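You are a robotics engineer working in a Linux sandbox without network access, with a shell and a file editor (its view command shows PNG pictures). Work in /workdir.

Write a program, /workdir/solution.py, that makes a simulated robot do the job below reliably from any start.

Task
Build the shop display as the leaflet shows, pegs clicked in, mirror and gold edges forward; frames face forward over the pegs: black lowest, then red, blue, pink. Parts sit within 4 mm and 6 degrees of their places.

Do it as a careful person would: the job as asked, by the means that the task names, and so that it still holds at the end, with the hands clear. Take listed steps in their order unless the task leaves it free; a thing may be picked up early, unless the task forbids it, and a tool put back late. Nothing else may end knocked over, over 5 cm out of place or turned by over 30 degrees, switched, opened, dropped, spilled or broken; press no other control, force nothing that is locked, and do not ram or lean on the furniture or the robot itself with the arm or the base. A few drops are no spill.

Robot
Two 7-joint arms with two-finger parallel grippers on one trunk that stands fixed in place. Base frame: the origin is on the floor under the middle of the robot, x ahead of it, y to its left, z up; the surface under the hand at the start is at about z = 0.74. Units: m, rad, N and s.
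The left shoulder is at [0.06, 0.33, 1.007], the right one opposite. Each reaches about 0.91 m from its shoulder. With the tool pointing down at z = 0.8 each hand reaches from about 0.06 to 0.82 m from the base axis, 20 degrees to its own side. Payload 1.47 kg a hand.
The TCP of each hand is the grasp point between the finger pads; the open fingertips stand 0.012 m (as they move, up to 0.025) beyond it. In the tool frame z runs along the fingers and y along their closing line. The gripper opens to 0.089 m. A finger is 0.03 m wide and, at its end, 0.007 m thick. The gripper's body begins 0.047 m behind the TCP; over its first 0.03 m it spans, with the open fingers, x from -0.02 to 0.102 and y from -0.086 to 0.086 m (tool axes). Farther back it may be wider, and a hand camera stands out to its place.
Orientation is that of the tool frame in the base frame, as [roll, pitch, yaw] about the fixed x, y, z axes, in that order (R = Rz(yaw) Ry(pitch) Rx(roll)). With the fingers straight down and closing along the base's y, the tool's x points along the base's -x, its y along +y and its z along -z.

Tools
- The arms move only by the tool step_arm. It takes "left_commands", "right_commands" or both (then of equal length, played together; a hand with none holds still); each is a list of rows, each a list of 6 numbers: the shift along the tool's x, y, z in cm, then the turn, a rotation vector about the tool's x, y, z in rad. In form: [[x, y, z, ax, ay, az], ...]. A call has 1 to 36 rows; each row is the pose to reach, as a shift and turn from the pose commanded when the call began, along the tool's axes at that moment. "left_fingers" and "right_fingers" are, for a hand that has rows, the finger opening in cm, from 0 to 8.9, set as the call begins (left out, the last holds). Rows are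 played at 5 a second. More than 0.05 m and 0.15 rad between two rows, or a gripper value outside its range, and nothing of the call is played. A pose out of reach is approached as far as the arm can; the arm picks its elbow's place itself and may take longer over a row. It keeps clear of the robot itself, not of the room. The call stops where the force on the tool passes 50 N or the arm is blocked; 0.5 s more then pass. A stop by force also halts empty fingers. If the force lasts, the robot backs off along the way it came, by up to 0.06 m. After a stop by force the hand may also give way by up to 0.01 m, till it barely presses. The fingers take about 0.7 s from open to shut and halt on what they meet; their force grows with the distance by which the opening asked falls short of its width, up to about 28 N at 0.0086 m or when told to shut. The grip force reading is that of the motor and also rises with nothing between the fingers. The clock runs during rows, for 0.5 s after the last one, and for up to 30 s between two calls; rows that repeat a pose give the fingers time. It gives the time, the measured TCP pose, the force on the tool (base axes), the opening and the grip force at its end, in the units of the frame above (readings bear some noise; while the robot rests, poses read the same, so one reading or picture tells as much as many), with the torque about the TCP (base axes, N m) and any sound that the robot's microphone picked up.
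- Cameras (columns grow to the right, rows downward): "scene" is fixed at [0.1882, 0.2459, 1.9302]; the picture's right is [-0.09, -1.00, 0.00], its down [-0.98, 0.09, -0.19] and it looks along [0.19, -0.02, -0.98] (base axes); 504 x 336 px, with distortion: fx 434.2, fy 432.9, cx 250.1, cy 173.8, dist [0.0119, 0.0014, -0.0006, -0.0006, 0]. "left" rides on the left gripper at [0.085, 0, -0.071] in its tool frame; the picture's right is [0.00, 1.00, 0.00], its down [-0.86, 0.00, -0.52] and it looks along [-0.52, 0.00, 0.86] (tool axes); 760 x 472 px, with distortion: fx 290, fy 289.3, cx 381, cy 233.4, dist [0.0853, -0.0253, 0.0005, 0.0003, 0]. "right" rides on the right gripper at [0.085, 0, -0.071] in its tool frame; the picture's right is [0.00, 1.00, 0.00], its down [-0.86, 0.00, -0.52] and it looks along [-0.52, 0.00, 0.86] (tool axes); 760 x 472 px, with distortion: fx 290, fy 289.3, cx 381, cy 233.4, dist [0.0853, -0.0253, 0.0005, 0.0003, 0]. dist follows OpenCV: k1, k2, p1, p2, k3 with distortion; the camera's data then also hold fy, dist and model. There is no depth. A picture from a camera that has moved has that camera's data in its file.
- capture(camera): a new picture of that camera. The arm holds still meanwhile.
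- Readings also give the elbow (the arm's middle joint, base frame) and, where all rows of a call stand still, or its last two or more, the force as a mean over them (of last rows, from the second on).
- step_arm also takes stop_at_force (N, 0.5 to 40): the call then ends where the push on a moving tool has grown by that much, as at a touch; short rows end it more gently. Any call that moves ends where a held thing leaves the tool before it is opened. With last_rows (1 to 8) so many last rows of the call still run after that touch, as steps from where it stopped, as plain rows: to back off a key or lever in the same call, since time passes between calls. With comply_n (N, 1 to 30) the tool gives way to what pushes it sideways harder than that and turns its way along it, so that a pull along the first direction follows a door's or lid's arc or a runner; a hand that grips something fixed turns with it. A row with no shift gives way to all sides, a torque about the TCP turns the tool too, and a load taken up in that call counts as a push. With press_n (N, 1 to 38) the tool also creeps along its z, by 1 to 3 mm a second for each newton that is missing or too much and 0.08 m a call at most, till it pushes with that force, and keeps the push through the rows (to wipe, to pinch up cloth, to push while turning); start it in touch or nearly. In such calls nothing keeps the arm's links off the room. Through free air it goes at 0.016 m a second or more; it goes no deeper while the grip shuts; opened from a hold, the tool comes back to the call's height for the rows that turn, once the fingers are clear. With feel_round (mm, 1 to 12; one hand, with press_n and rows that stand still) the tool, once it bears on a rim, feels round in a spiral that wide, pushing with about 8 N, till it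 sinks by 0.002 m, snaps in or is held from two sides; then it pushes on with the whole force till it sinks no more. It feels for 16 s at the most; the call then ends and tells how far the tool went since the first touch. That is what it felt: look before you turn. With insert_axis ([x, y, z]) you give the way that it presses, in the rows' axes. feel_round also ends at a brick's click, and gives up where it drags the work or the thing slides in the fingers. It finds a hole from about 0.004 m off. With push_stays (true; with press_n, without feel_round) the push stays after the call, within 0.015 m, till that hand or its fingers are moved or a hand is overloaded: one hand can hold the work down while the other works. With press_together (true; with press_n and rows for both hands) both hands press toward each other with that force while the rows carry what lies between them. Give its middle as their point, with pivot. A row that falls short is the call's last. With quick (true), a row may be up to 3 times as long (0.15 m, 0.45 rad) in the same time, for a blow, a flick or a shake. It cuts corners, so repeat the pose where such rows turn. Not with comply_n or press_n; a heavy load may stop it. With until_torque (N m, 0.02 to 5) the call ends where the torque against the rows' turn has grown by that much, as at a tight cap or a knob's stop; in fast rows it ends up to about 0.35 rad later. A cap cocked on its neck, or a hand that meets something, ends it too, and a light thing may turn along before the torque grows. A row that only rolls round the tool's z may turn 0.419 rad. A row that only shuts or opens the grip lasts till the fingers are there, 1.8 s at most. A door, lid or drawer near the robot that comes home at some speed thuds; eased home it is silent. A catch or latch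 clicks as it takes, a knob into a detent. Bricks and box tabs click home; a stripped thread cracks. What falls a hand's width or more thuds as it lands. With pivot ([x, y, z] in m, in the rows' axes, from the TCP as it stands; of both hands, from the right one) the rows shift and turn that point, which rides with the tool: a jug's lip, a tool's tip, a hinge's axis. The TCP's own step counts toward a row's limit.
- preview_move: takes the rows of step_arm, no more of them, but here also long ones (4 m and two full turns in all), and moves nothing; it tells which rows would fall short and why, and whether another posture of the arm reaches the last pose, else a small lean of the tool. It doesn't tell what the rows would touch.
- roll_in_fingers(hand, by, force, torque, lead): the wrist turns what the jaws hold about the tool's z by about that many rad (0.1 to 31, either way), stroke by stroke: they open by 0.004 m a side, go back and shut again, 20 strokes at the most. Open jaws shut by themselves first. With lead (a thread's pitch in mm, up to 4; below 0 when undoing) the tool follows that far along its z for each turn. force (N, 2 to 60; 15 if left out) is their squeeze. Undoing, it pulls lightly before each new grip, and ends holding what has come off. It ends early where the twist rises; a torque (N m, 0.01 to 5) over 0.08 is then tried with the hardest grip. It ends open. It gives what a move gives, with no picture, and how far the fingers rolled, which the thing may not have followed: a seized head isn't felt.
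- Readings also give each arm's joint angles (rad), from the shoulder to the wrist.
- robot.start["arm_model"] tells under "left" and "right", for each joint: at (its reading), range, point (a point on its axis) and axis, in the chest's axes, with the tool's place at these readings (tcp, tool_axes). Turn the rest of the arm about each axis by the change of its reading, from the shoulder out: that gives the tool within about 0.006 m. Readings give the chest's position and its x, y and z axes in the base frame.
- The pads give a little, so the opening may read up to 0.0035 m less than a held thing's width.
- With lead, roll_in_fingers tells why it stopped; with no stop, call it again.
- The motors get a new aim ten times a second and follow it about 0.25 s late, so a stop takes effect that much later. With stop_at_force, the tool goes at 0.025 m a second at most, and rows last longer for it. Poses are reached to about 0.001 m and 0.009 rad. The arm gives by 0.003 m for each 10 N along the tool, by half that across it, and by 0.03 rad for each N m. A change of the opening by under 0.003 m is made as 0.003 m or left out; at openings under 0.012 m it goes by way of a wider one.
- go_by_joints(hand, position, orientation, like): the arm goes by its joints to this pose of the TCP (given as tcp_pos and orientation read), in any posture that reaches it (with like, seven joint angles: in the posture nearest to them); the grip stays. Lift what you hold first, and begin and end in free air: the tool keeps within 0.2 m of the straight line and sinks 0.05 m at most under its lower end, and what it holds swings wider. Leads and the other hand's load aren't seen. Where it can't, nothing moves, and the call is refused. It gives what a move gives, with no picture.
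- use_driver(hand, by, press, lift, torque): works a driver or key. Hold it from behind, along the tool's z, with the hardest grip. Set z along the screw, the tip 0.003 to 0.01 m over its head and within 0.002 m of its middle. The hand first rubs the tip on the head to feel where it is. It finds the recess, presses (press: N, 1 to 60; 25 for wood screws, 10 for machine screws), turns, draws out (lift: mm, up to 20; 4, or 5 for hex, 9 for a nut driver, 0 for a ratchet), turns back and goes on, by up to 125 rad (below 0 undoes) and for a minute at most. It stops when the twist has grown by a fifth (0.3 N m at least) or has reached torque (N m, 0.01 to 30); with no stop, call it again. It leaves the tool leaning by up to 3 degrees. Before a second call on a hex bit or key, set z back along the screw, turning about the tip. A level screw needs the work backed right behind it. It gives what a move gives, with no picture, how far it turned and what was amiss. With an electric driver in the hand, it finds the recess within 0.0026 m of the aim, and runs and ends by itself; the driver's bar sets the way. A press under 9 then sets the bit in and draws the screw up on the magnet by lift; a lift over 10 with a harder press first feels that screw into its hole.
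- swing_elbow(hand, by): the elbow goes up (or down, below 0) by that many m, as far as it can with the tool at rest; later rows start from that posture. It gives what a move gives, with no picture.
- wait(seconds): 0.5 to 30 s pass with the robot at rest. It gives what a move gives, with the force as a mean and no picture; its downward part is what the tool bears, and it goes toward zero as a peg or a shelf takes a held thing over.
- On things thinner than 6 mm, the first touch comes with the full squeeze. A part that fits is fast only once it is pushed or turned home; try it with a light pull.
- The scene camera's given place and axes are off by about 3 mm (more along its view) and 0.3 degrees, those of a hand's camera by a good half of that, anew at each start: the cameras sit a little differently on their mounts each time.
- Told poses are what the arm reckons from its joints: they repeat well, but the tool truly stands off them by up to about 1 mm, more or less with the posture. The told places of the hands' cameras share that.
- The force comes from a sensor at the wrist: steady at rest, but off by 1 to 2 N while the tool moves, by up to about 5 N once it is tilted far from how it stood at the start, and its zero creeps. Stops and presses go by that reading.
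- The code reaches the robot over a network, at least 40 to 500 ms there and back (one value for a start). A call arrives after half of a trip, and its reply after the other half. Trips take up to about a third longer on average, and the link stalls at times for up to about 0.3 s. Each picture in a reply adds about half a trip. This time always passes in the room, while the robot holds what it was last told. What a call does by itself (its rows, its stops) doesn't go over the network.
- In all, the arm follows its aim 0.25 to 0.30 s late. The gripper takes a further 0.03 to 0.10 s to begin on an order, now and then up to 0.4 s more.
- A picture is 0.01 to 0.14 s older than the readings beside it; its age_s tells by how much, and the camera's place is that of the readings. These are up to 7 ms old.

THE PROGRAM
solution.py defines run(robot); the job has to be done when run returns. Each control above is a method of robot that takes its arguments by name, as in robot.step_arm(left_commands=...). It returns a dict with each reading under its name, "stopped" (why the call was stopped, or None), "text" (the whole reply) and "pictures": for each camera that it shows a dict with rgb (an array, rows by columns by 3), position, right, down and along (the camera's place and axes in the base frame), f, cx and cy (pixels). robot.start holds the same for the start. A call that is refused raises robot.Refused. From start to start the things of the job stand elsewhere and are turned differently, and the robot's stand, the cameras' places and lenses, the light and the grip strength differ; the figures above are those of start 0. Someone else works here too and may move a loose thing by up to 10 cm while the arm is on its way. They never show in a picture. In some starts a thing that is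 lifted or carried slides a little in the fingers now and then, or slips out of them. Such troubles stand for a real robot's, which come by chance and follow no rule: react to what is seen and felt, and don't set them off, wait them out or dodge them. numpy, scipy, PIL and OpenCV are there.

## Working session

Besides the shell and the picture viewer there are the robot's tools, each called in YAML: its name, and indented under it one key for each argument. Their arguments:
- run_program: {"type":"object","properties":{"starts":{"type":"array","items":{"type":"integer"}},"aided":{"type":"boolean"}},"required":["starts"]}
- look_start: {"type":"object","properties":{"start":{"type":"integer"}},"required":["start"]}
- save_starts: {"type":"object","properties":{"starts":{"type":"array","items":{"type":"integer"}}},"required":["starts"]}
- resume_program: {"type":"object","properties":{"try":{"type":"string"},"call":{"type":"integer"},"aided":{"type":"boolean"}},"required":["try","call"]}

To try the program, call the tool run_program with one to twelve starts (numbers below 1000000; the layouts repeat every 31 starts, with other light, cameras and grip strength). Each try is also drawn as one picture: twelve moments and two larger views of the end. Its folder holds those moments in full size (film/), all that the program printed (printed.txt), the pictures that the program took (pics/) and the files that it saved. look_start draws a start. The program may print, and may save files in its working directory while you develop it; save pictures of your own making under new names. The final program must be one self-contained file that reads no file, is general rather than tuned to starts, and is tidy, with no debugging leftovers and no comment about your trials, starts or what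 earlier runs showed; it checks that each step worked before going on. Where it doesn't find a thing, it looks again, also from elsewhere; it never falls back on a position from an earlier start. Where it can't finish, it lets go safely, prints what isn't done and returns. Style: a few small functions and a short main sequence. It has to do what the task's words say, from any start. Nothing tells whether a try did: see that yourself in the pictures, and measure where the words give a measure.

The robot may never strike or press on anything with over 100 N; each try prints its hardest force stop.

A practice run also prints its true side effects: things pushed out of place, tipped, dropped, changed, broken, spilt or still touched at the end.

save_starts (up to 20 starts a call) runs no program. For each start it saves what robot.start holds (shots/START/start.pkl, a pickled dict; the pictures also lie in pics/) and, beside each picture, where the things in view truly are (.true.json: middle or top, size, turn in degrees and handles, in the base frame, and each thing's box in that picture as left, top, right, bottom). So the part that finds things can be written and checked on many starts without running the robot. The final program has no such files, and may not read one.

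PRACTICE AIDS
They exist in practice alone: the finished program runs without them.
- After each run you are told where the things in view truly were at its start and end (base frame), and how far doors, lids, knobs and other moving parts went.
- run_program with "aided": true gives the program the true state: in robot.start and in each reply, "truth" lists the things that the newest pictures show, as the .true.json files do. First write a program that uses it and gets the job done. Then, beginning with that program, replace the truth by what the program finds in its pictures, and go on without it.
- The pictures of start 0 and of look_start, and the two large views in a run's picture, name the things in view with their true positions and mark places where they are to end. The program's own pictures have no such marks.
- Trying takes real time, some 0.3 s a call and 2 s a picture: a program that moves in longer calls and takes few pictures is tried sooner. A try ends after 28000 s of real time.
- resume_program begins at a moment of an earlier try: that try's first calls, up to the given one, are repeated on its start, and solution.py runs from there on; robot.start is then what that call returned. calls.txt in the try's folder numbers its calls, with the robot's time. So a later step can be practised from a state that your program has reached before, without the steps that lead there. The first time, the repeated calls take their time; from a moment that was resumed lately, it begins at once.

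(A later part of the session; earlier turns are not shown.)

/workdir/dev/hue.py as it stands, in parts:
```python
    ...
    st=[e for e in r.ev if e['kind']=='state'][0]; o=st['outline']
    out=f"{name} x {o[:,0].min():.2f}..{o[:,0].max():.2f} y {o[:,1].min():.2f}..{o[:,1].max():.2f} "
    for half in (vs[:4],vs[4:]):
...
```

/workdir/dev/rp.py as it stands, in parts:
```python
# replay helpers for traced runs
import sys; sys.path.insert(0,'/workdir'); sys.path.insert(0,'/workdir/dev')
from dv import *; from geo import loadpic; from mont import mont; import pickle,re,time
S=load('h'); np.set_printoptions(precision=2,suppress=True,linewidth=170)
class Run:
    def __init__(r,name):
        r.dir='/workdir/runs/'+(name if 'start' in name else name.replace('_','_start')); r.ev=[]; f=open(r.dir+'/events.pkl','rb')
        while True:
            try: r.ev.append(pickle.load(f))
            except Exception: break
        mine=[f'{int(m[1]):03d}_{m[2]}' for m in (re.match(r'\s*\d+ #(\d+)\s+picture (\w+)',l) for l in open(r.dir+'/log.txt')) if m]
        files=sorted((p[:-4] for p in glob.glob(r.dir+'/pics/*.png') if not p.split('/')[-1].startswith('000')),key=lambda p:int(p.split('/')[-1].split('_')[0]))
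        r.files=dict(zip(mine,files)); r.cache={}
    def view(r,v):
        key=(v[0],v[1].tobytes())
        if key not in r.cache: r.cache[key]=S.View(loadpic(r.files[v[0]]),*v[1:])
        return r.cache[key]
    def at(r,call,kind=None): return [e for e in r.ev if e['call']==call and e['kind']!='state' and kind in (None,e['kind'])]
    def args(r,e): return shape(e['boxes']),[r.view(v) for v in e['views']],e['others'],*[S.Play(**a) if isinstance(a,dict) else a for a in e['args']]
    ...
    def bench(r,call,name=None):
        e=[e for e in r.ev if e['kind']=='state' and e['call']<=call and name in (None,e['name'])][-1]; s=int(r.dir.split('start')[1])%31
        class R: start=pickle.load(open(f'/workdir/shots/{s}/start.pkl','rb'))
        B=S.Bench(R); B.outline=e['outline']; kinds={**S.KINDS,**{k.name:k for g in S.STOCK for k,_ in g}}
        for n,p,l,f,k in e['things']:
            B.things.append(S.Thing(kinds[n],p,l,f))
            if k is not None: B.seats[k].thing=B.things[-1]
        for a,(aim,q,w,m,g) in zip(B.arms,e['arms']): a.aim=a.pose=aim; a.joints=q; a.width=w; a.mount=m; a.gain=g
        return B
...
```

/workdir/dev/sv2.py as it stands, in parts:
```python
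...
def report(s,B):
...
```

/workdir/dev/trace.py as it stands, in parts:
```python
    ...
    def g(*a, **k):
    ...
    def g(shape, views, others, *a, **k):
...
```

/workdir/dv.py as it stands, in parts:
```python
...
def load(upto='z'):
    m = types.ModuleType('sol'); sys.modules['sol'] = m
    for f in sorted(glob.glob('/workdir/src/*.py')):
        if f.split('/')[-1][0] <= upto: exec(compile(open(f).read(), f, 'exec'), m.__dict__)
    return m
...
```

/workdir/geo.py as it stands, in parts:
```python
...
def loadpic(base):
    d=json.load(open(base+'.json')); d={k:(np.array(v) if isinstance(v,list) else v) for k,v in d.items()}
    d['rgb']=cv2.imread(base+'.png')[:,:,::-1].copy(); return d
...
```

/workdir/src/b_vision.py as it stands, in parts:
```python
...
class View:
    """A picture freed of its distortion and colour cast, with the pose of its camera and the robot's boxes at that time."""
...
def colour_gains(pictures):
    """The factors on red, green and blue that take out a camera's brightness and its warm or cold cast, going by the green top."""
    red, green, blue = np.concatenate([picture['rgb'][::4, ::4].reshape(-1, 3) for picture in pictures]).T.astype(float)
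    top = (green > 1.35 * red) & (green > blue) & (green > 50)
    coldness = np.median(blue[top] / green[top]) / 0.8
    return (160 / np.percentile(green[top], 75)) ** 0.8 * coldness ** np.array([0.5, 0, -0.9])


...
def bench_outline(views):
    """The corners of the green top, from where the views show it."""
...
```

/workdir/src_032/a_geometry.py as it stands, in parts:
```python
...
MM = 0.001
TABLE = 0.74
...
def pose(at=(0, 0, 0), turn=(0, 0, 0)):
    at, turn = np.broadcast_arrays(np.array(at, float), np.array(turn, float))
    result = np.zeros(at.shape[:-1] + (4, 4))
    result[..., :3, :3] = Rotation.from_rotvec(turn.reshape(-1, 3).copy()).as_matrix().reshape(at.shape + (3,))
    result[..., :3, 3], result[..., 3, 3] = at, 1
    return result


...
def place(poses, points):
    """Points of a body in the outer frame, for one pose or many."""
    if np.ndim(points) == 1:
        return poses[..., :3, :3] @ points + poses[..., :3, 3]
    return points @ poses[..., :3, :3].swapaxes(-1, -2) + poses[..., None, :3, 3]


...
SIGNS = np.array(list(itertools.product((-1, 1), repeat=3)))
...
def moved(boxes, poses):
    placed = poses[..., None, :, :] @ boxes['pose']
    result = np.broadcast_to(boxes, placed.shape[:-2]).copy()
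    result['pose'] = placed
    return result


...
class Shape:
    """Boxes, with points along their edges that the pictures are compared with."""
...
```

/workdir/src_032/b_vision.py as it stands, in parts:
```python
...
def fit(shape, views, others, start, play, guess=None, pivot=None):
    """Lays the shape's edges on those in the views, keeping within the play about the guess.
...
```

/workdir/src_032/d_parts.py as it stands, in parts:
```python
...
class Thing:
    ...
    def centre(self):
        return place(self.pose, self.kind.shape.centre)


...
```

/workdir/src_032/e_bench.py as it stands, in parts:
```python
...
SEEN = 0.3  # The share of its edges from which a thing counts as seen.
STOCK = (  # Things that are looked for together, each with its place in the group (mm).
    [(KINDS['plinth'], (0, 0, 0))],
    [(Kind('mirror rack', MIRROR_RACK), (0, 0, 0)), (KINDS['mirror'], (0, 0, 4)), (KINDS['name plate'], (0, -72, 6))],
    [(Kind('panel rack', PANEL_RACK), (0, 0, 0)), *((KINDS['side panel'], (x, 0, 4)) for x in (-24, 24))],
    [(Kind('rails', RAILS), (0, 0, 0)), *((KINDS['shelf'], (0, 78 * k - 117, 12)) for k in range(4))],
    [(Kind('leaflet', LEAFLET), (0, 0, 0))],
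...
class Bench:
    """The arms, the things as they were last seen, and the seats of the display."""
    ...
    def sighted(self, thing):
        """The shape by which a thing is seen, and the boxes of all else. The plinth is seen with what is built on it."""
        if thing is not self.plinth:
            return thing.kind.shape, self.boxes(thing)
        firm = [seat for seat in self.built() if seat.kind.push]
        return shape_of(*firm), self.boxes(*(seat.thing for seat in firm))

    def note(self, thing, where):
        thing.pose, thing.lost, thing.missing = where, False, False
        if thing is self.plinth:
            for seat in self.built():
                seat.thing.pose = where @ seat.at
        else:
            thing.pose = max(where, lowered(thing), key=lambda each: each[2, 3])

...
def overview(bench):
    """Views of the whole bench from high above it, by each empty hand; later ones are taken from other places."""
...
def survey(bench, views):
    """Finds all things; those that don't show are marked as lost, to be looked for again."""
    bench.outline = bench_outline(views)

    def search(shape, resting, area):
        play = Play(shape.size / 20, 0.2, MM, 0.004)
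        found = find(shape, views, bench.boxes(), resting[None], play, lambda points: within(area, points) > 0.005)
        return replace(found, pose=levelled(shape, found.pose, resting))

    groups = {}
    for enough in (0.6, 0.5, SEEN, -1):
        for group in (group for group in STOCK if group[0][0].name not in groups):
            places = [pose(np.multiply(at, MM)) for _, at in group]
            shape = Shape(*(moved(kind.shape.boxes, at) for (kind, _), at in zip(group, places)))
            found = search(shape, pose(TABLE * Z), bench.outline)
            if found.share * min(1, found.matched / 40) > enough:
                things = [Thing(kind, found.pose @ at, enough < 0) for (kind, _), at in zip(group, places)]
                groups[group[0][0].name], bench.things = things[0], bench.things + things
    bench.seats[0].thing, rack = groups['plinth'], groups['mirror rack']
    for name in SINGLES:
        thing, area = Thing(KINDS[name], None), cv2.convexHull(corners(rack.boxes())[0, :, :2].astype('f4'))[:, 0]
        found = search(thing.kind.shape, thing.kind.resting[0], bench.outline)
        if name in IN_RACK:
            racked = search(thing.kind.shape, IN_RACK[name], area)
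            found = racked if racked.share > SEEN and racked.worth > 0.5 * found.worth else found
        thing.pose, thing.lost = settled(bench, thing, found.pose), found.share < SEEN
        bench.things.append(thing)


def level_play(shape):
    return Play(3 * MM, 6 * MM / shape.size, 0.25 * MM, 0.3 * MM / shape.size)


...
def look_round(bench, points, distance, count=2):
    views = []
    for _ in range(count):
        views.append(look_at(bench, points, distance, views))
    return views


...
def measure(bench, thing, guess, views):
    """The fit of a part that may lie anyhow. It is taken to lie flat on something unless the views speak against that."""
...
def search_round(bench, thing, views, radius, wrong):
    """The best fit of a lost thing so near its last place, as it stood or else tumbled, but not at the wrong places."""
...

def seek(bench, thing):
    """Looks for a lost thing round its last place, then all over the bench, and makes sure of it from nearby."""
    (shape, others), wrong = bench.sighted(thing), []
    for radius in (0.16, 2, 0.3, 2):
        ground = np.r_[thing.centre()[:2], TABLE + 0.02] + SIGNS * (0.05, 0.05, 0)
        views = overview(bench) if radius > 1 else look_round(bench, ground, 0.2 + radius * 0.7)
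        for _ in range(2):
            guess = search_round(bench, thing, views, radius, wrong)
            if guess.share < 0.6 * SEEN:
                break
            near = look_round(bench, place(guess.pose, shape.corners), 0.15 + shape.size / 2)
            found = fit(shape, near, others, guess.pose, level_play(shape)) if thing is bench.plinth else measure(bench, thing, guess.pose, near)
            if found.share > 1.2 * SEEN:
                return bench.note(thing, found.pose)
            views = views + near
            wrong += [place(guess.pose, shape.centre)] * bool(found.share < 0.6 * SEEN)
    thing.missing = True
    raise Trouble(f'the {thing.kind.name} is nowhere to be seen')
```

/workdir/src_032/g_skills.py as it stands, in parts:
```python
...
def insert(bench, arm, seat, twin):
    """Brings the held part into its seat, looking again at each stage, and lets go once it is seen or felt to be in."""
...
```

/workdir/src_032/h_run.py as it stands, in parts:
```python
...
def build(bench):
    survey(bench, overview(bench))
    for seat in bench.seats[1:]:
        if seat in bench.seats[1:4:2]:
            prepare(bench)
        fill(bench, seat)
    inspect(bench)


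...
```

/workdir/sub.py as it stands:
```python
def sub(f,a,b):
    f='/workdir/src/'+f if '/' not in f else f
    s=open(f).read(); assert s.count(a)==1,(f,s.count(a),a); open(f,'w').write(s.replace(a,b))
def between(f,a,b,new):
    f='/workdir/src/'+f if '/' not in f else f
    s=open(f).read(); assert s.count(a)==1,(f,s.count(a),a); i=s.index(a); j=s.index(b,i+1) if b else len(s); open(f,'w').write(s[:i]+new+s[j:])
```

```bash
cd /workdir; sed -i 's/x\.gain)/x.gains)/; s/v\.gain)/v.gains)/' dev/trace.py; python - <<'E'
from sub import *
sub('dev/rp.py',"r.cache[key]=S.View(loadpic(r.files[v[0]]),*v[1:])","r.cache[key]=S.View(loadpic(r.files[v[0]]),v[1],v[2],r.gains(v))")
sub('dev/rp.py',"    def at(r,call","""    def gains(r,v):
        if np.ndim(v[3]): return v[3]
        if not r.tint: return v[3]*np.ones(3)
        side=v[0].split('_')[1]
        if side not in r.g: r.g[side]=S.colour_gains([loadpic(f) for k,f in r.files.items() if side in k and int(k.split('_')[0])<=r.first])
        return r.g[side]
    def at(r,call""")
sub('dev/rp.py',"r.cache={}\n","r.cache={}; r.g={}; r.tint=True; r.first=next((e['call'] for e in r.ev if e['kind']=='find'),20)\n")
sub('dev/rp.py',"a.gain=g","a.gains=g*np.ones(3)")
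E
cat > dev/sv3.py <<'E'
import sys,os; sys.path.insert(0,'/workdir/dev')
from sv2 import *
os.chdir('/workdir')
for d in [d for a in sys.argv[1:] for d in sorted(glob.glob('runs/'+a))]:
    name=d.split('/')[-1]; s=int(name.split('start')[1])%31
    class R: start=pickle.load(open(f'/workdir/shots/{s}/start.pkl','rb'))
    for tint in ((False,True) if os.environ.get('BOTH') else (True,)):
        r=Run(name); r.tint=tint; e=[e for e in r.ev if e['kind']=='find'][0]; V=[r.view(v) for v in e['views']]
        sh=[]; f0=S.find
        def f(*a): x=f0(*a); sh.append(x.share); return x
        S.find=f; S.RANDOM=np.random.default_rng(0); B=S.Bench(R); S.survey(B,V); S.find=f0; o=B.outline
        print(name,int(tint),f"x {o[:,0].min():.2f}..{o[:,0].max():.2f} y {o[:,1].min():.2f}..{o[:,1].max():.2f}",' '.join(f'{x*100:.0f}' for x in sh),report(s,B),flush=True)
E
BOTH=1 OMP_NUM_THREADS=1 python dev/sv3.py '03[12]_*'
```

```text
031_start64 0 x 0.23..0.96 y -0.44..0.94 68 77 69 73 62 41 61 41 41 82 11 58 73 68 67 75 0 76 0 65 0 74 0 
031_start64 1 x 0.23..0.96 y -0.44..0.94 67 76 72 72 54 42 59 62 41 58 41 83 17 58 73 69 69 73 0 75 0 64 0 75 0 
031_start69 0 x 0.44..1.13 y -0.60..0.79 77 81 77 73 57 39 68 57 39 39 83 47 60 64 61 65 69 0 68 0 74 0 71 0 
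031_start69 1 x 0.44..1.13 y -0.60..0.79 78 80 75 73 57 38 68 57 38 39 82 42 61 64 60 66 69 0 69 0 75 0 71 0 
031_start76 0 x 0.44..1.12 y -0.44..0.94 60 69 78 71 80 40 61 35 35 77 74 60 59 62 51 69 0 64 0 70 0 52 0 
031_start76 1 x 0.44..1.12 y -0.44..0.94 68 71 71 73 81 36 61 36 36 73 69 62 60 58 51 72 0 70 0 74 0 61 0 
031_start88 0 x 0.34..1.07 y -0.44..0.94 71 76 56 76 16 41 61 56 18 41 19 42 16 68 26 61 69 64 72 77 0 73 0 71 0 73 0  | leaflet LOST
031_start88 1 x 0.34..1.07 y -0.44..0.94 69 74 69 76 15 41 62 60 41 41 78 42 60 68 68 78 76 0 70 0 71 0 68 0 
032_start100 0 x 0.44..1.12 y -0.60..0.79 77 80 76 72 65 44 65 44 44 79 39 60 62 64 62 68 0 68 0 78 0 71 0 
032_start100 1 x 0.44..1.12 y -0.60..0.79 77 80 76 72 65 44 65 44 44 79 39 60 62 64 62 68 0 68 0 78 0 71 0 
032_start104 0 x 0.34..1.07 y -0.54..0.84 67 77 74 70 63 49 60 50 49 87 14 60 65 61 60 67 0 73 0 65 0 68 0 
032_start104 1 x 0.34..1.07 y -0.54..0.84 67 78 72 71 63 50 60 50 50 86 9 61 65 61 61 68 0 66 0 71 0 68 0 
032_start107 0 x 0.44..1.13 y -0.44..0.94 70 70 72 73 75 35 63 35 36 72 66 59 65 61 61 71 0 70 0 71 0 69 0 
032_start107 1 x 0.44..1.13 y -0.44..0.94 69 70 74 73 75 37 63 38 36 72 67 58 64 61 61 70 0 69 0 70 0 67 0 
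032_start108 0 x 0.44..1.13 y -0.40..0.99 80 74 70 73 75 40 69 39 41 85 73 60 66 69 68 71 63 71 0 67 0 69 0 
032_start108 1 x 0.44..1.13 y -0.40..0.99 80 75 74 73 79 39 70 40 39 86 84 60 66 69 69 70 64 69 0 66 0 67 0 
032_start109 0 x 0.44..1.12 y -0.55..0.84 71 73 77 66 74 45 63 45 44 88 89 59 56 71 58 66 0 56 0 48 0 34 0 
032_start109 1 x 0.44..1.12 y -0.55..0.84 73 75 63 68 73 45 62 47 45 76 77 59 60 70 61 71 0 70 0 62 0 47 0 
032_start112 0 x 0.34..1.07 y -0.60..0.79 75 81 79 70 72 43 66 43 43 85 78 53 57 67 73 67 0 68 0 67 0 65 0 
032_start112 1 x 0.34..1.07 y -0.60..0.79 75 81 75 71 72 44 66 43 44 84 52 53 57 66 73 66 0 68 0 69 0 68 0 
032_start115 0 x 0.28..1.01 y -0.55..0.84 73 72 73 70 73 52 61 52 85 26 48 56 60 61 53 42 63 43 63 42 63 44 
032_start115 1 x 0.28..1.01 y -0.55..0.84 74 72 73 69 73 52 61 51 85 25 49 56 61 64 58 49 59 49 67 50 67 0 
032_start121 0 x 0.28..1.01 y -0.50..0.89 74 76 73 76 54 44 66 54 44 44 77 17 52 65 67 71 64 0 71 0 70 0 64 0 
032_start121 1 x 0.28..1.01 y -0.50..0.89 74 76 74 76 55 44 66 54 44 45 76 20 52 64 66 71 65 0 72 0 70 0 65 0 
032_start93 0 x 0.28..1.01 y -0.50..0.89 71 78 70 44 47 48 61 76 47 48 47 47 85 76 55 68 67 74 69 0 65 0 74 0 68 0 
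032_start93 1 x 0.28..1.01 y -0.50..0.89 72 77 70 76 58 47 61 47 47 47 47 84 74 55 67 67 74 69 0 65 0 75 0 70 0 
032_start95 0 x 0.23..0.96 y -0.44..0.94 71 74 71 74 63 44 60 43 44 68 17 58 76 67 70 80 0 69 0 67 0 66 0 
032_start95 1 x 0.23..0.96 y -0.44..0.94 71 74 72 51 60 44 61 74 44 43 69 19 58 76 67 70 79 0 69 0 68 0 66 0 
032_start96 0 x 0.44..1.12 y -0.55..0.84 72 74 79 67 79 42 56 41 57 41 55 17 53 55 73 52 56 0 58 0 67 0 60 0 
032_start96 1 x 0.44..1.12 y -0.55..0.84 73 78 70 70 78 44 60 43 61 43 86 36 54 59 74 64 66 0 62 0 72 0 70 0 
032_start97 0 x 0.28..1.01 y -0.44..0.94 72 76 75 78 62 41 62 42 41 86 87 61 69 64 76 75 0 73 0 66 0 67 0 
032_start97 1 x 0.28..1.01 y -0.44..0.94 72 76 75 78 61 41 62 41 41 86 87 61 68 63 77 75 0 74 0 68 0 70 0 
```

```bash
cd /workdir; python - <<'E'
from sub import *
sub('e_bench.py',"    bench.outline = bench_outline(views)\n","    bench.outline, bench.things = bench_outline(views), []\n")
between('e_bench.py',"    groups = {}\n","    bench.seats[0].thing, rack","""    groups, best = {}, {}
    for enough in (0.6, 0.6, 0.5, SEEN, -1):
        for group in (group for group in STOCK if group[0][0].name not in groups):
            name, places = group[0][0].name, [pose(np.multiply(at, MM)) for _, at in group]
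            shape = Shape(*(moved(kind.shape.boxes, at) for (kind, _), at in zip(group, places)))
            found = search(shape, pose(TABLE * Z), bench.outline)
            found = best[name] = max(found, best.get(name, found), key=lambda each: each.worth)
            if found.share * min(1, found.matched / 40) > enough:
                things = [Thing(kind, found.pose @ at, enough < 0) for (kind, _), at in zip(group, places)]
                groups[name], bench.things = things[0], bench.things + things
""")
sub('h_run.py',"    survey(bench, overview(bench))\n","""    views = overview(bench)
    survey(bench, views)
    if any(thing.lost for thing in bench.things):
        survey(bench, views + overview(bench))
""")
between('e_bench.py',"def seek(bench, thing):","    thing.missing = True",'''def pin_down(bench, thing, views, radius, wrong):
    """Searches the views for a lost thing and makes sure of it from nearby. Tells whether it is found."""
    shape, others = bench.sighted(thing)
    for _ in range(2):
        guess = search_round(bench, thing, views, radius, wrong)
        if guess.share < 0.6 * SEEN:
            break
        near = look_round(bench, place(guess.pose, shape.corners), 0.15 + shape.size / 2)
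        found = fit(shape, near, others, guess.pose, level_play(shape)) if thing is bench.plinth else measure(bench, thing, guess.pose, near)
        if found.share > 1.2 * SEEN:
            bench.note(thing, found.pose)
            return True
        views = views + near
        wrong += [place(guess.pose, shape.centre)] * bool(found.share < 0.6 * SEEN)
    return False


def seek(bench, thing):
    """Looks for a lost thing round its last place, and then all over the bench."""
    ground, wrong = np.r_[thing.centre()[:2], TABLE + 0.02] + SIGNS * (0.05, 0.05, 0), []
    for radius in (0.16, 2, 0.3, 2):
        with contextlib.suppress(Trouble):
            views = overview(bench) if radius > 1 else look_round(bench, ground, 0.2 + radius * 0.7)
            if pin_down(bench, thing, views, radius, wrong):
                return
''')
E
sed -n '/^def pin_down/,$p' src/e_bench.py | tail -14; for s in 93 95 97 100 104 107 108 112 115 121; do echo == $s; grep -E "TROUBLE|GAVE|dislodge|drag|draw|seek|inspect" runs/032_start$s/log.txt | cut -c1-130; done
```

```text
        wrong += [place(guess.pose, shape.centre)] * bool(found.share < 0.6 * SEEN)
    return False


def seek(bench, thing):
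    """Looks for a lost thing round its last place, and then all over the bench."""
    ground, wrong = np.r_[thing.centre()[:2], TABLE + 0.02] + SIGNS * (0.05, 0.05, 0), []
    for radius in (0.16, 2, 0.3, 2):
        with contextlib.suppress(Trouble):
            views = overview(bench) if radius > 1 else look_round(bench, ground, 0.2 + radius * 0.7)
            if pin_down(bench, thing, views, radius, wrong):
                return
    thing.missing = True
    raise Trouble(f'the {thing.kind.name} is nowhere to be seen')
== 93
   519 #242    TROUBLE the fingers missed the peg
   522 #244 seek peg@(729 -34 746)
  1047 #463 inspect 
== 95
   315 #147   TROUBLE the peg is not where it was
   324 #149   TROUBLE the peg is not where it was
   324 #149 seek peg@(247 259 746)
   408 #177    TROUBLE the right hand found no way
   408 #177    TROUBLE the right hand found no way
   457 #196    TROUBLE the right hand found no way
   457 #196    TROUBLE the right hand found no way
   651 #270   TROUBLE the peg is not where it was
   651 #270 seek peg@(509 -16 746)
  1074 #452   TROUBLE the black frame does not go into its place
  1250 #526     TROUBLE no place to look from
  1354 #572    TROUBLE the right hand found no way
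  1395 #587 inspect 
== 97
   357 #168   TROUBLE the peg is not where it was
   357 #168 seek peg@(310 117 746)
   397 #182    TROUBLE the fingers missed the peg
   400 #184 seek peg@(357 29 746)
   434 #196   TROUBLE the peg is not where it was
   636 #290  dislodge peg@(361 36 746)
   636 #290   drag peg@(361 36 746)
   659 #297 seek peg@(361 6 745)
   682 #305  dislodge peg@(360 36 746)
   699 #314       TROUBLE the peg slipped out of the fingers
   699 #314 seek peg@(462 -34 746)
   720 #322  dislodge peg@(521 -89 747)
   805 #361    TROUBLE the peg slipped out of the fingers
   805 #361 seek peg@(523 -37 749)
  1012 #460  TROUBLE the name plate slipped out of the fingers
  1012 #460 seek name plate@(566 31 757)
  1319 #601 inspect 
== 100
   277 #109  draw_display 
   277 #109   draw plinth@(726 82 750) (604 91 740) yaw 85.1 tilt 0.0
  1245 #550 inspect 
== 104
    56 #20      TROUBLE there is no room round the peg
   548 #259   TROUBLE the peg is not where it was
  1003 #454 inspect 
== 107
   133 #55   draw_display 
   133 #55    draw plinth@(663 251 749) (624 248 740) yaw -89.5 tilt 0.0
   343 #148   TROUBLE the peg is not where it was
   967 #408     TROUBLE no place to look from
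  1066 #454    TROUBLE the right hand found no way
  1066 #454    TROUBLE the right hand found no way
  1071 #455    TROUBLE the right hand found no way
  1195 #510 inspect 
== 108
   133 #56   draw_display 
   133 #56    draw plinth@(660 302 750) (587 307 740) yaw -89.6 tilt 0.0
   259 #120  dislodge shelf@(824 647 755)
   259 #120   drag shelf@(824 647 755)
   283 #127 seek shelf@(736 643 754)
   289 #129    TROUBLE the left hand found no way
   794 #358     TROUBLE no place to look from
   974 #441 inspect 
== 112
   450 #211   TROUBLE the peg is not where it was
   911 #434     TROUBLE no place to look from
   992 #470 inspect 
== 115
    66 #24    TROUBLE the side panel is not where it was
    66 #24  seek side panel@(540 312 819)
   317 #134   TROUBLE the peg is not where it was
  1051 #449 inspect 
== 121
   435 #204   TROUBLE the peg is not where it was
   827 #373     TROUBLE no place to look from
   852 #383     TROUBLE no place to look from
  1074 #471 inspect 
```

```bash
cd /workdir; cat dev/lg.py; python dev/lg.py 032_97 160 365 3 | cut -c1-190 | head -150
```

```text
import sys,re
# lg.py RUN from to : compact log
run=sys.argv[1]; a=int(sys.argv[2]) if len(sys.argv)>2 else 0; b=int(sys.argv[3]) if len(sys.argv)>3 else 10**9; deep=int(sys.argv[4]) if len(sys.argv)>4 else 99
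out=[]
for l in open('/workdir/runs/'+run.replace('_','_start')+'/log.txt'):
    m=re.match(r'\s*(\d+) #(\d+)\s*?( *)(\S.*)',l[:].rstrip())
    if not m: out.append(l.rstrip()); continue
    t,c=int(m[1]),int(m[2]); s=m[4]; depth=len(l[12:])-len(l[12:].lstrip())
    if not a<=c<=b or depth>deep and 'TROUBLE' not in s: continue
    if s.startswith(('picture','seat_pose')): continue
    s=re.sub(r' cpu 0\.\d','',s); s=re.sub(r' q\(.*\)','',s); s=re.sub(r'; the commanded pose.*','',s); s=re.sub(r'stopped in row (\d+) \(\w+ hand\):',r'STOP\1',s)
    s=s.replace('the force on the tool changed by as much as was asked','touch').replace('stop_at_force','saf').replace('refit share ','').replace('(0 0 0) yaw 0.0 tilt 0.0','').replace('est-true','e-t').replace('-0.0','0').replace('0.0 ','0 ')
    if out and (s.startswith('=') or m[4].startswith('refit') and re.search(r'\btrack',out[-1]) and 'moved' not in out[-1] or m[4].startswith('step') and re.match(r'\S+ +(move|close_on|let_go|feel_down)',out[-1])): out[-1]+=' '+s
    else: out.append(f'{c}'+' '*(1+depth)+s)
print('\n'.join(out))
160    step l n=2  -> (559.4 241.1 827.8) F(-6.2 1.4 24.7) w0.0
161    step l n=1  -> (559.4 241.1 827.8) F(-4.3 1.5 23.5) w0.0
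162    step l n=1  -> (559.3 241.0 827.7) F(-3.9 1.7 26.4) w0.0
162   bear left 36 3
163    step l n=2  -> (558.1 241.1 827.2) F(-6.9 1.1 32.2) SNAP w0.0
164   step l n=5 fingers=3.0 -> (556.5 242.5 866.3) F(0 0.2 -0.5) w30.0 = 1
164 bring seat peg (0 -38 70)
164  best_plan peg@(310 117 746) = plan 10.2 right grasp at(0 0 -6) z(0.00 -1.00 0.00) x(0.00 0.00 1.00) w13 > left grasp at(0 0 15) z(0.00 00 -1.00) x(0.71 -0.71 0.00) w13 cpu 1.3
164  take_hold peg@(310 117 746) right grasp at(0 0 -6) z(0.00 -1.00 0.00) x(0.00 0.00 1.00) w13
164   park left
164    move left (300 620 1120) yaw 20.7 tilt 180.0
165   move right (313 101 816) yaw 100.9 tilt 180 0.025 step r n=28  -> (308.3 102.9 818.9) F(0.3 0.3 -0.6) w19.6  step r n=2 fingers=2.5 -> (308.4 101.9 818.9) F(0.2 0.3 -0.3) w24.4
168   track peg@(310 117 746) 0.00 of 165 moved (0 0 0.0) (0 0 0.0) =  (311 107 746) yaw -169.1 tilt 90.0
168   TROUBLE the peg is not where it was
168 empty_hands
168 seek peg@(310 117 746)
168  look_at 0.312
168   park left
168   move right (334 101 980) yaw 113.9 tilt 164.0 step r n=8  -> (333.6 100.3 980.3) F(0.3 0.2 -0.4) w24.4 
170  look_at 0.312
170   park left
170   move right (249 32 959) yaw -155.1 tilt 159.9 step r n=19  -> (248.9 30 958.8) F(0.3 0.3 -0.2) w24.4 
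172  search_round peg@(310 117 746) 0.16
172   fit share 0.00 of 372 moved (0 0 0.0) (0 0 0.0)
172   find share 0.71 of 419
172   0.00 of 372 moved (0 0 0.0) (0 0 0.0)
172   0.00 of 372 moved (0 0 0.0) (0 0 0.0)
172   find share 0.70 of 436
172   find share 0.72 of 421
172   find share 0.70 of 343
172   find share 0.73 of 407
172   find share 0.72 of 380
172   find share 0.76 of 322
172   find share 0.74 of 376
172   find share 0.72 of 295 =  0.72 (359 21 748) yaw -168.2 tilt 88.6
172  look_at 0.164
172   park left
172   move right (362 31 834) yaw -179.3 tilt 169.2 step r n=8  -> (361.6 30.7 833.8) F(0.2 0.4 -0.7) w24.4 
174  look_at 0.164
174   park left
174   move right (355 -2 826) yaw 18.5 tilt 156.5 step r n=29  -> (355.4 -2.6 826.3) F(0.4 0.3 -0.6) w24.4 
176  measure peg@(310 117 746) (359 21 748) yaw -168.2 tilt 88.6
176   0.74 of 292 moved (1.1 -0.7 -2.4) (2.7 0.1 0.1)
176   0.72 of 273 moved (-0.2 0 -0.1) (0.2 0.1 -0.9) =  0.72 (359 20 746) yaw -169.0 tilt 89.8
176 bring seat peg (0 -38 70)
176  best_plan peg@(357 31 746) = plan 24.1 left grasp at(0 0 11) z(0.44 -0.90 0.00) x(-0.90 -0.44 0.00) w21 spot (549 -235 746) yaw -14.7 tilt 90.0
176  take_hold peg@(357 31 746) left grasp at(0 0 11) z(0.44 -0.90 0.00) x(-0.90 -0.44 0.00) w21
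176   park right
176    move right (300 -620 1120) yaw -19.4 tilt 180.0
177   move left (351 30 820) yaw 11.1 tilt 154.0 0.035 step l n=22  -> (351.0 29.3 818.8) F(0 0.5 -0.6) w30  step l n=2 fingers=3.5 -> (351.0 29.4 818.8) F(-0.1 0.6 -0.6) w34.8
180   track peg@(357 31 746) 0.75 of 34 moved (-0.3 -1.4 0) (0 0 1.3) =  (359 19 746) yaw -167.7 tilt 89.7
180   track header@(564 68 766) 0.00 of 0 moved (0 0 0.0) (0 0 0.0) =  (564 68 746) yaw 0.6 tilt 0.0
181   step l n=12 saf=6 -> (350 28.3 770.0) F(0.1 0.6 -0.5) w34.8
181   close_on left peg@(357 29 746) step l n=2 fingers=0 -> (348.7 27.4 770.5) F(-2.6 -0.5 1.3) w0.0
182    TROUBLE the fingers missed the peg
183   step l n=2 fingers=3.5 -> (349.8 28.7 769.5) F(0 0.5 -0.8) w34.8
184   step l n=4  -> (350.9 28.9 819.8) F(0.2 0.7 -0.7) w34.8
184 empty_hands
184 seek peg@(357 29 746)
184  look_at 0.312
184   park right
184   move left (339 31 981) yaw -18.7 tilt 166.4 step l n=12  -> (337.8 31.0 980.5) F(0.1 0.4 -0.3) w34.8 
186  look_at 0.312
186   park right
186   move left (258 20 958) yaw -152.6 tilt 161.2 step l n=26  -> (257.8 19.9 957.9) F(0 0.2 -0.3) w34.8 
188  search_round peg@(357 29 746) 0.16
188   fit share 0.76 of 345 moved (3.0 7.2 1.7) (0 0 -10.3)
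188   find share 0.75 of 317
188   0.77 of 391 moved (3.2 7.2 1.5) (9.4 -21.0 -11.6)
188   0.77 of 391 moved (3.2 7.2 1.5) (9.4 -21.0 -11.6)
188   find share 0.76 of 317
188   find share 0.77 of 355
188   find share 0.77 of 310
188   find share 0.77 of 325
188   find share 0.71 of 307
188   find share 0.77 of 335
188   find share 0.71 of 308
188   find share 0.71 of 306 =  0.77 (361 26 747) yaw 179.1 tilt 82.9
188  look_at 0.164
188   park right
188   move left (355 40 843) yaw -166.4 tilt 166.0 step l n=8  -> (355.3 40.1 842.0) F(0.2 0.3 -0.2) w34.8 
190  look_at 0.164
190   park right
190   move left (398 43 824) yaw -111.5 tilt 156.7 step l n=15  -> (397.8 43.0 823.8) F(0.2 0.4 -0.7) w34.8 
192  measure peg@(357 29 746) (361 26 747) yaw 179.1 tilt 82.9
192   0.73 of 263 moved (0.6 -0.4 -0.8) (-7.0 10.2 -1.1)
192   0.72 of 250 moved (0.1 0 0.2) (0 0 0.6) =  0.72 (361 26 746) yaw -179.2 tilt 90.0
192 bring seat peg (0 -38 70)
192  best_plan peg@(361 36 746) = plan inf 
192  best_plan peg@(401 -130 746) = plan 18.7 right grasp at(0 0 11) z(00 -1.00 0.00) x(-1.00 0.00 0.00) w21 spot (503 -256 746) yaw -152.5 tilt 90 cpu 1.0
192  take_hold peg@(401 -130 746) right grasp at(0 0 11) z(00 -1.00 0.00) x(-1.00 0.00 0.00) w21
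192   park left
192    move left (300 620 1120) yaw -54.2 tilt 180.0
193   move right (401 -130 816) yaw -35.4 tilt 180 0.037 step r n=19  -> (402.2 -130.8 813.6) F(0.1 0.1 -0.7) w24.4  step r n=2 fingers=3.7 -> (402.2 -130.9 813.6) F(0.1 0.2 -0.8) w36.3
196   track peg@(401 -130 746) 0.69 of 131 moved (-0.7 0.4 0) (0 -0.2 -85.4) =  (391 -125 746) yaw 59.2 tilt 89.8
196   TROUBLE the peg is not where it was
196 empty_hands
196 bring seat peg (0 -38 70)
196  best_plan peg@(361 36 746) = plan inf 
196  best_plan peg@(400 -130 746) = plan 15.4 left grasp at(0 0 11) z(0.00 -1.00 0.00) x(0.00 0.00 1.00) w13 spot (432 -240 746) yaw -96.7 tilt 90 cpu 1.0
196  take_hold peg@(400 -130 746) left grasp at(0 0 11) z(0.00 -1.00 0.00) x(0.00 0.00 1.00) w13
196   park right
196    move right (300 -620 1120) yaw -94.0 tilt 180.0
197   move left (401 -130 816) yaw -30.8 tilt 179.8 0.029 step l n=26 fingers=2.9 -> (400.1 -130.2 814.4) F(0.3 0.4 -0.4) w28.9 
199   track peg@(400 -130 746) 0.66 of 132 moved (0.4 -1.0 0) (-0.3 -0.4 0.6) =  (392 -126 746) yaw 59.7 tilt 89.4
199   track red frame@(369 -105 763) 0.61 of 167 moved (-0.7 0.3 0.1) (0 0 -0.2) =  (359 -105 740) yaw -93.2 tilt 0.0
199   track pink frame@(454 -123 763) 0.70 of 333 moved (-0.7 -0.6 0.1) (0 0 0.1) =  (444 -124 740) yaw -88.6 tilt 0.0
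200   step l n=11 saf=6 -> (401.4 -130.7 766.5) F(0.2 0.4 -0.5) w28.9
200   close_on left peg@(401 -131 746) step l n=2 fingers=0 -> (401.2 -130.6 766.3) F(0.1 0.4 -0.5) w13.3 step l n=6  -> (401.3 -130.6 806.5) F(0.4 0.4 -0.7) w13.3
202  put_down left (432 -240 746) yaw -96.7 tilt 90.0
202   park right
202   move left (422 -239 801) yaw 173.3 tilt 180.0 step l n=27  -> (421.0 -238.4 800.5) F(0.3 0.6 -0.6) w12.9 
203   track_held left
204    fit share 0.39 of 80 moved (0.1 -0.1 0.0) (0 0 0)
204    fit share 0.39 of 80 moved (0.3 -0.1 -0.3) (0 -0.1 0.0) =  (432 -240 781) yaw -96.9 tilt 90.1
205   step l n=6 saf=3 -> (421.6 -237.6 773.9) F(0.4 0.4 -0.7) w12.9
206   step l n=5 saf=3 -> (421.9 -239.3 766.4) F(0.4 0.3 -0.5) w12.9
206   let_go left step l n=2 fingers=2.0 -> (421.9 -239.2 766.3) F(0.4 0.5 -0.6) w19.6 step l n=5  -> (421.2 -238.7 816.3) F(0.6 0.5 -0.6) w19.6
209   track peg@(422 -239 746) 0.66 of 132 moved (0.2 3.8 0.0) (0 0.4 1.9) =  (433 -237 746) yaw -94.9 tilt 89.6
209 bring seat peg (0 -38 70)
209  best_plan peg@(361 36 746) = plan inf 
209  best_plan peg@(410 -59 746) = plan 15.6 left grasp at(0 0 11) z(0.00 -1.00 0.00) x(0.00 00 -1.00) w13 spot (529 -193 746) yaw -148.7 tilt 90 cpu 1.1
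209  take_hold peg@(410 -59 746) left grasp at(0 0 11) z(0.00 -1.00 0.00) x(0.00 00 -1.00) w13
209   park right
209   move left (409 -60 816) yaw 14.9 tilt 180 0.029 step l n=34  -> (409.0 -59.5 815.1) F(0.3 0.7 -0.5) w19.6  step l n=2 fingers=2.9 -> (409.2 -59.7 815.3) F(0.4 0.2 -0.5) w28.5
212   track peg@(410 -59 746) 0.75 of 130 moved (-0.3 -0.7 0) (0 -0.1 -0.4) =  (420 -57 746) yaw -75.5 tilt 90.1
212   track red frame@(369 -105 763) 0.66 of 176 moved (0 -0.6 0) (0 0 0.1) =  (359 -105 740) yaw -93.1 tilt 0.0
212   track pink frame@(453 -124 763) 0.71 of 320 moved (0 -0.3 0) (0 0 0.1) =  (444 -124 740) yaw -88.5 tilt 0.1
213   step l n=11 saf=6 -> (409.1 -59.5 765.4) F(0.4 0.2 -0.4) w28.5
213   close_on left peg@(409 -60 746) step l n=2 fingers=0 -> (409.0 -59.5 765.3) F(0.4 0.2 -0.5) w12.9 step l n=6  -> (408.2 -59.5 805.2) F(0.5 0.4 -0.5) w12.9
215  put_down left (529 -193 746) yaw -148.7 tilt 90.0
215   park right
215   move left (523 -184 800) yaw -58.7 tilt 180.0 step l n=15  -> (522.5 -183.2 799.6) F(0.3 0.2 -0.4) w12.9 
216   track_held left
217    fit share 0.49 of 89 moved (-0.1 -0.2 -0.2) (0 -0.1 -0.3)
217    fit share 0.45 of 96 moved (-0.7 0.5 -1.1) (-0.4 -0.3 -0.4) =  (528 -193 780) yaw -149.0 tilt 90.2
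218   step l n=6 saf=3 -> (523.4 -184.3 774.3) F(0.5 0.4 -0.5) w12.9
219   step l n=5 saf=3 -> (523.7 -184.1 765.2) F(-0.1 0.5 1.2) w12.9
219   let_go left step l n=2 fingers=2.0 -> (523.2 -184.6 765.2) F(-1.2 -0.5 2.0) w19.2 step l n=5  -> (523.6 -184.3 814.2) F(0.2 0.3 -0.8) w19.6
222   track peg@(524 -185 746) 0.69 of 129 moved (1.0 0.7 0) (0 -0.1 0.6) =  (530 -193 746) yaw -148.4 tilt 90.1
222 bring seat peg (0 -38 70)
222  best_plan peg@(361 36 746) = plan inf 
222  best_plan peg@(423 -236 746) = plan 10.3 right grasp at(0 0 -6) z(0.00 -1.00 0.00) x(0.00 00 -1.00) w13 > left grasp at(0 0 15) z(0.00 00 -1.00) x(0.71 -0.71 0.00) w13 cpu 1.4
222  take_hold peg@(423 -236 746) right grasp at(0 0 -6) z(0.00 -1.00 0.00) x(0.00 00 -1.00) w13
222   park left
222    move left (300 620 1120) yaw 15.3 tilt 180.0
223   move right (439 -237 815) yaw -4.9 tilt 179.6 0.025 step r n=17 fingers=2.5 -> (439.6 -238.1 813.9) F(-0.1 0.1 -0.5) w24.4 
225   track peg@(423 -236 746) 0.72 of 139 moved (-0.2 -0.4 0) (-0.1 -0.1 -1.6) =  (433 -237 746) yaw -96.5 tilt 89.8
225   track pink frame@(453 -124 763) 0.68 of 294 moved (-0.1 1.6 0.0) (0 0 -0.2) =  (444 -123 740) yaw -88.7 tilt 0.1
226   step r n=12 saf=6 -> (439.1 -238.3 766.0) F(-0.5 0.1 -0.9) w24.4
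```

```bash
cd /workdir; python dev/lg.py 032_97 290 385 6 | grep -v -E "park|  (find|fit) share|^[0-9]+ +0\.[0-9]+ of|look_at|move (left|right) \(300" | cut -c1-210 | head -90; python dev/rp.py 032_97 180 192 ; ls view
```

```text
290   step l n=4 fingers=3.0 -> (456.6 239.7 922.2) F(0.7 0 -0.8) w30.0 = 1
290 bring seat peg (0 62 126)
290  best_plan peg@(361 36 746) = plan inf 
290  dislodge peg@(361 36 746)
290   unblock peg@(361 36 746) = 0
290   drag peg@(361 36 746)
291    move right (347 45 827) yaw 120.7 tilt 179.3 0 step r n=31 fingers=0 -> (339.7 45.8 825.8) F(-0.5 0.5 -1.0) w0  step r n=9 saf=3 -> (347.6 43.9 784.2) F(-0.6 0.8 -0.9) w0.0 step r n=7 saf=3 -> (347.8 44.
294    bear right 5 2
295     step r n=1  -> (347.8 44.9 776.8) F(-1.4 -0.5 3.0) w0.0
296    step r n=8 saf=10 -> (347.9 14.9 775.7) F(-0.6 0.8 -1.1) w0.0
297    step r n=5  -> (348.4 15.3 826.2) F(-0.4 0.9 -1.1) w0.0 = 1
297 seek peg@(361 6 745)
297   move right (410 -15 975) yaw 136.2 tilt 157.3 step r n=8  -> (411.7 -14.7 975.1) F(-0.6 0.5 -1.0) w0 
299   move right (253 -27 951) yaw -147.0 tilt 158.0 step r n=17  -> (254.0 -27.3 951.4) F(-0.4 0.9 -0.7) w0 
301  search_round peg@(361 6 745) 0.16
301   move right (376 33 830) yaw 168.7 tilt 176.0 step r n=12  -> (375.6 34.2 829.6) F(-0.7 0.9 -0.8) w0 
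303   move right (369 17 832) yaw 34.1 tilt 162.1 step r n=27  -> (369.4 17.1 832.1) F(-0.7 0.8 -1.0) w0 
305  measure peg@(361 6 745) (363 26 746) yaw 14.1 tilt 89.7
305 bring seat peg (0 62 126)
305  best_plan peg@(360 36 746) = plan inf 
305  dislodge peg@(360 36 746)
305   lift_out peg@(360 36 746)
305    take_hold peg@(360 36 746) right grasp at(0 0 11) z(0.24 -0.97 0.06) x(-0.96 -0.25 -0.16) w21 lean
305     move right (351 35 823) yaw -0.6 tilt 165.5 0.035 step r n=11  -> (351.0 36.2 822.6) F(-0.2 0.7 -1.0) w0  step r n=2 fingers=3.5 -> (350.9 36.2 822.6) F(0.1 0.7 -0.9) w34.8
308     track peg@(360 36 746) 0.74 of 58 moved (-0.3 0.5 0) (0 0.1 2.0) =  (361 26 746) yaw -169.3 tilt 90.0
309     step r n=12 saf=6 -> (350.1 35.6 773.1) F(-0.2 0.6 -0.9) w34.8
309     close_on right peg@(359 36 746) step r n=2 fingers=0 -> (349.3 36.0 772.9) F(-2.9 1.5 -0.2) w16.6 step r n=6  -> (350 35.5 813.0) F(-0.5 0.8 -1.2) w16.6
311    empty_hands
311     put_down right (561 -173 746) yaw 109.2 tilt 90.0
311      move right (569 -160 808) yaw -70.8 tilt 165.6 step r n=15  -> (453.7 -29.8 862.2) F(-0.3 0.5 -0.8) M(-0.10 05 01) w0 STOP7 the held thing left the tool
313       wait r n=0 seconds=1 -> (453.4 -30 862.2) F(-0.5 0.6 -1.0) w0.0
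314       step r n=2 fingers=3.0 -> (453.4 -30 862.2) F(-0.5 0.7 -0.9) w30.0
314       TROUBLE the peg slipped out of the fingers = 1
314 seek peg@(462 -34 746)
314   move right (467 -44 981) yaw -15.4 tilt 172.5 step r n=7  -> (467.0 -44.4 981.8) F(-0.3 0.8 -1.4) w30 
316   move right (347 47 931) yaw 53.6 tilt 138.1 step r n=15  -> (346.6 47.2 930.6) F(-0.4 0.8 -1.3) w30 
318  search_round peg@(462 -34 746) 0.16
318   move right (549 -130 826) yaw 17.8 tilt 143.7 step r n=19  -> (549.1 -130.6 825.7) F(-0.5 0.9 -0.8) w30 
320   move right (529 -68 850) yaw 90.2 tilt 162.2 step r n=18  -> (529.3 -68.3 849.8) F(-0.3 0.9 -1.1) w30 
322  measure peg@(462 -34 746) (514 -95 745) yaw -60.1 tilt 91.4
322 bring seat peg (0 62 126)
322  best_plan peg@(521 -89 747) = plan inf 
322  dislodge peg@(521 -89 747)
322   unblock peg@(521 -89 747)
322    set_aside black frame@(531 -90 763)
322     take_hold black frame@(531 -90 763) left grasp at(54 4 24) z(-0.57 0.00 -0.82) x(0.82 0.00 -0.57) w16
323      move left (497 -139 832) yaw -120.2 tilt 145.0 0.0265 step l n=27 fingers=2.6 -> (496.3 -140.2 833.3) F(1.1 0.3 -0.4) w26.6 
325      track black frame@(531 -90 763) 0.57 of 228 moved (-0.2 -2.0 0) (0 0 0.1) =  (523 -87 740) yaw -120.1 tilt 0.0
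325      track pink frame@(453 -123 763) 0.44 of 252 moved (1.2 -3.3 0.3) (0 0 0.5) =  (445 -126 740) yaw -88.2 tilt 0.1
326      step l n=11 saf=6 -> (497.6 -140.5 781.6) F(1.1 0.2 -0.3) w26.6
327      track black frame@(531 -92 763) 0.54 of 172 moved (1.6 2.6 0.3) (0 0 -0.1) =  (525 -85 740) yaw -120.2 tilt 0.1
328      step l n=1 saf=6 -> (498.4 -138.0 784.0) F(1.2 0.2 -0.2) w26.6
328      close_on left black frame@(533 -89 763) step l n=2 fingers=0 -> (498.3 -137.9 782.5) F(0.9 0.2 -0.1) w16.6 step l n=6  -> (498.0 -137.5 822.8) F(1.1 0.4 -0.7) w16.6
330     put_down left (660 -266 740) yaw 167.0 tilt 0.0
330      move left (601 -256 817) yaw 167.0 tilt 145.0 step l n=16  -> (601.1 -257.4 818.9) F(0.8 0 -0.1) w16.6 
331      track_held left
333      step l n=7 saf=3 -> (600.5 -257.0 790.0) F(1.1 0.1 -0.1) w16.6
334      step l n=5 saf=3 -> (600.6 -256.4 782.1) F(0.9 -0.1 0.0) w16.6
334      let_go left step l n=2 fingers=2.4 -> (600.6 -256.3 782.1) F(1.0 0 -0.1) w23.3 step l n=5  -> (599.4 -257.5 831.0) F(1.0 0 -0.2) w23.3
337      track black frame@(658 -274 763) 0.55 of 252 moved (-2.1 0.4 0.0) (0 0 -0.1) =  (657 -265 740) yaw 166.9 tilt 0.0 = 1 = 1
337 bring seat peg (0 62 126)
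337  best_plan peg@(521 -89 747) = plan 10.2 right grasp at(0 0 -6) z(0.00 -1.00 0.00) x(0.00 0.00 1.00) w13 > left grasp at(0 0 15) z(0.00 00 -1.00) x(0.00 -1.00 0.00) w13 cpu 1.4
337  take_hold peg@(521 -89 747) right grasp at(0 0 -6) z(0.00 -1.00 0.00) x(0.00 0.00 1.00) w13
338   move right (506 -97 816) yaw 27.6 tilt 179.9 0.025 step r n=20 fingers=2.5 -> (506.2 -97.0 815.8) F(-0.5 0.8 -1.2) w24.8 
340   track peg@(521 -89 747) 0.69 of 149 moved (0.3 0.8 0) (0.1 -0.2 -3.4) =  (512 -93 747) yaw 114.2 tilt 89.8
341   step r n=14 saf=6 -> (506.9 -95.3 765.4) F(-0.3 1.1 -1.1) w24.8
341   close_on right peg@(522 -88 747) step r n=2 fingers=0 -> (506.9 -95.3 765.4) F(-0.2 1.0 -0.9) w12.9 step r n=6  -> (506.4 -94.9 805.9) F(-0.1 1.0 -1.2) w12.9
343  hand_over plan 10.2 right grasp at(0 0 -6) z(0.00 -1.00 0.00) x(0.00 0.00 1.00) w13 > left grasp at(0 0 15) z(0.00 00 -1.00) x(0.00 -1.00 0.00) w13
343   move right (551 -112 912) yaw 67.5 tilt 142.5 step r n=14  -> (551.6 -111.8 912.4) F(-0.4 0.9 -1.0) w12.9 
344   take_over right left grasp at(0 0 15) z(0.00 00 -1.00) x(0.00 -1.00 0.00) w13
344    track_held right
345    move left (572 -41 933) yaw 112.5 tilt 118.5 0.025 step l n=31  -> (572.0 -41.3 933.8) F(0.4 0 -0.4) w23.3  step l n=2 fingers=2.5 -> (572.0 -41.1 934.0) F(0.3 0 -0.5) w23.3 step r n=2 fingers=0 -> (551.
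349    reach_in right left
350     step l n=7 saf=5 -> (562.3 -64.5 919.2) F(0.5 0.2 -0.6) w23.3
351     step l n=8 saf=3 -> (559.6 -70.1 915.4) F(0.5 0.4 -0.1) M(06 0.05 02) w25.9 STOP8 touch (hand on the other arm)
352     step l n=1 saf=8 -> (559.7 -70 915.3) F(0.4 0.1 -0.4) w25.9 = 1
352    close_on left peg@(551 -89 904) step l n=2 fingers=0 -> (560.5 -70.1 915.3) F(2.1 0.1 -0.3) w12.9
353   let_go right step r n=2 fingers=2.0 -> (551.0 -113.0 911.4) F(-0.2 0.7 -0.6) w19.6 step r n=5  -> (562.6 -141.2 951.3) F(-0.6 0.9 -0.8) w19.6 step l n=2 fingers=0 -> (560 -70.3 915.3) F(0.3 0 -0.4) w12.9
356  insert left seat peg (0 62 126) (0 0 0) yaw 30 tilt 0.0
357    straighten right
358     go_b r n=0  -> (300.2 -620.7 1122.6) F(-0.5 1.3 -0.6) w19.6
358   move left (407 239 930) yaw 31.4 tilt 180.0 step l n=17  -> (531.9 -20.9 918.1) F(0.5 0 -0.3) M(05 0.08 03) w0 STOP4 the held thing left the tool
360    wait r n=0 seconds=1 -> (300.3 -620.4 1122.7) F(-0.6 1.2 -0.7) w19.6
361    step l n=2 fingers=3.0 -> (531.6 -21.1 917.7) F(0.6 0.1 -0.5) w30.0
361    TROUBLE the peg slipped out of the fingers
361 empty_hands
361 seek peg@(523 -37 749)
361   move left (523 -42 982) yaw 23.1 tilt 170.3 step l n=17  -> (522.7 -42.3 981.6) F(1.2 0.2 -0.3) w30 
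363   move left (432 -109 949) yaw -54.4 tilt 146.7 step l n=17  -> (431.5 -108.7 948.2) F(1.2 0.3 0.1) w30 
365  search_round peg@(523 -37 749) 0.16
a.png
b.png
c.png
m1.png
m2.png
m3.png
old_sv
sv0.pkl
sv1.pkl
sv10.pkl
sv11.pkl
sv12.pkl
sv13.pkl
sv14.pkl
sv15.pkl
sv16.pkl
sv17.pkl
sv18.pkl
sv19.pkl
sv2.pkl
sv20.pkl
sv21.pkl
sv22.pkl
sv23.pkl
sv24.pkl
sv25.pkl
sv26.pkl
sv27.pkl
sv28.pkl
sv29.pkl
sv3.pkl
sv30.pkl
sv4.pkl
sv5.pkl
sv6.pkl
sv7.pkl
sv8.pkl
sv9.pkl
```

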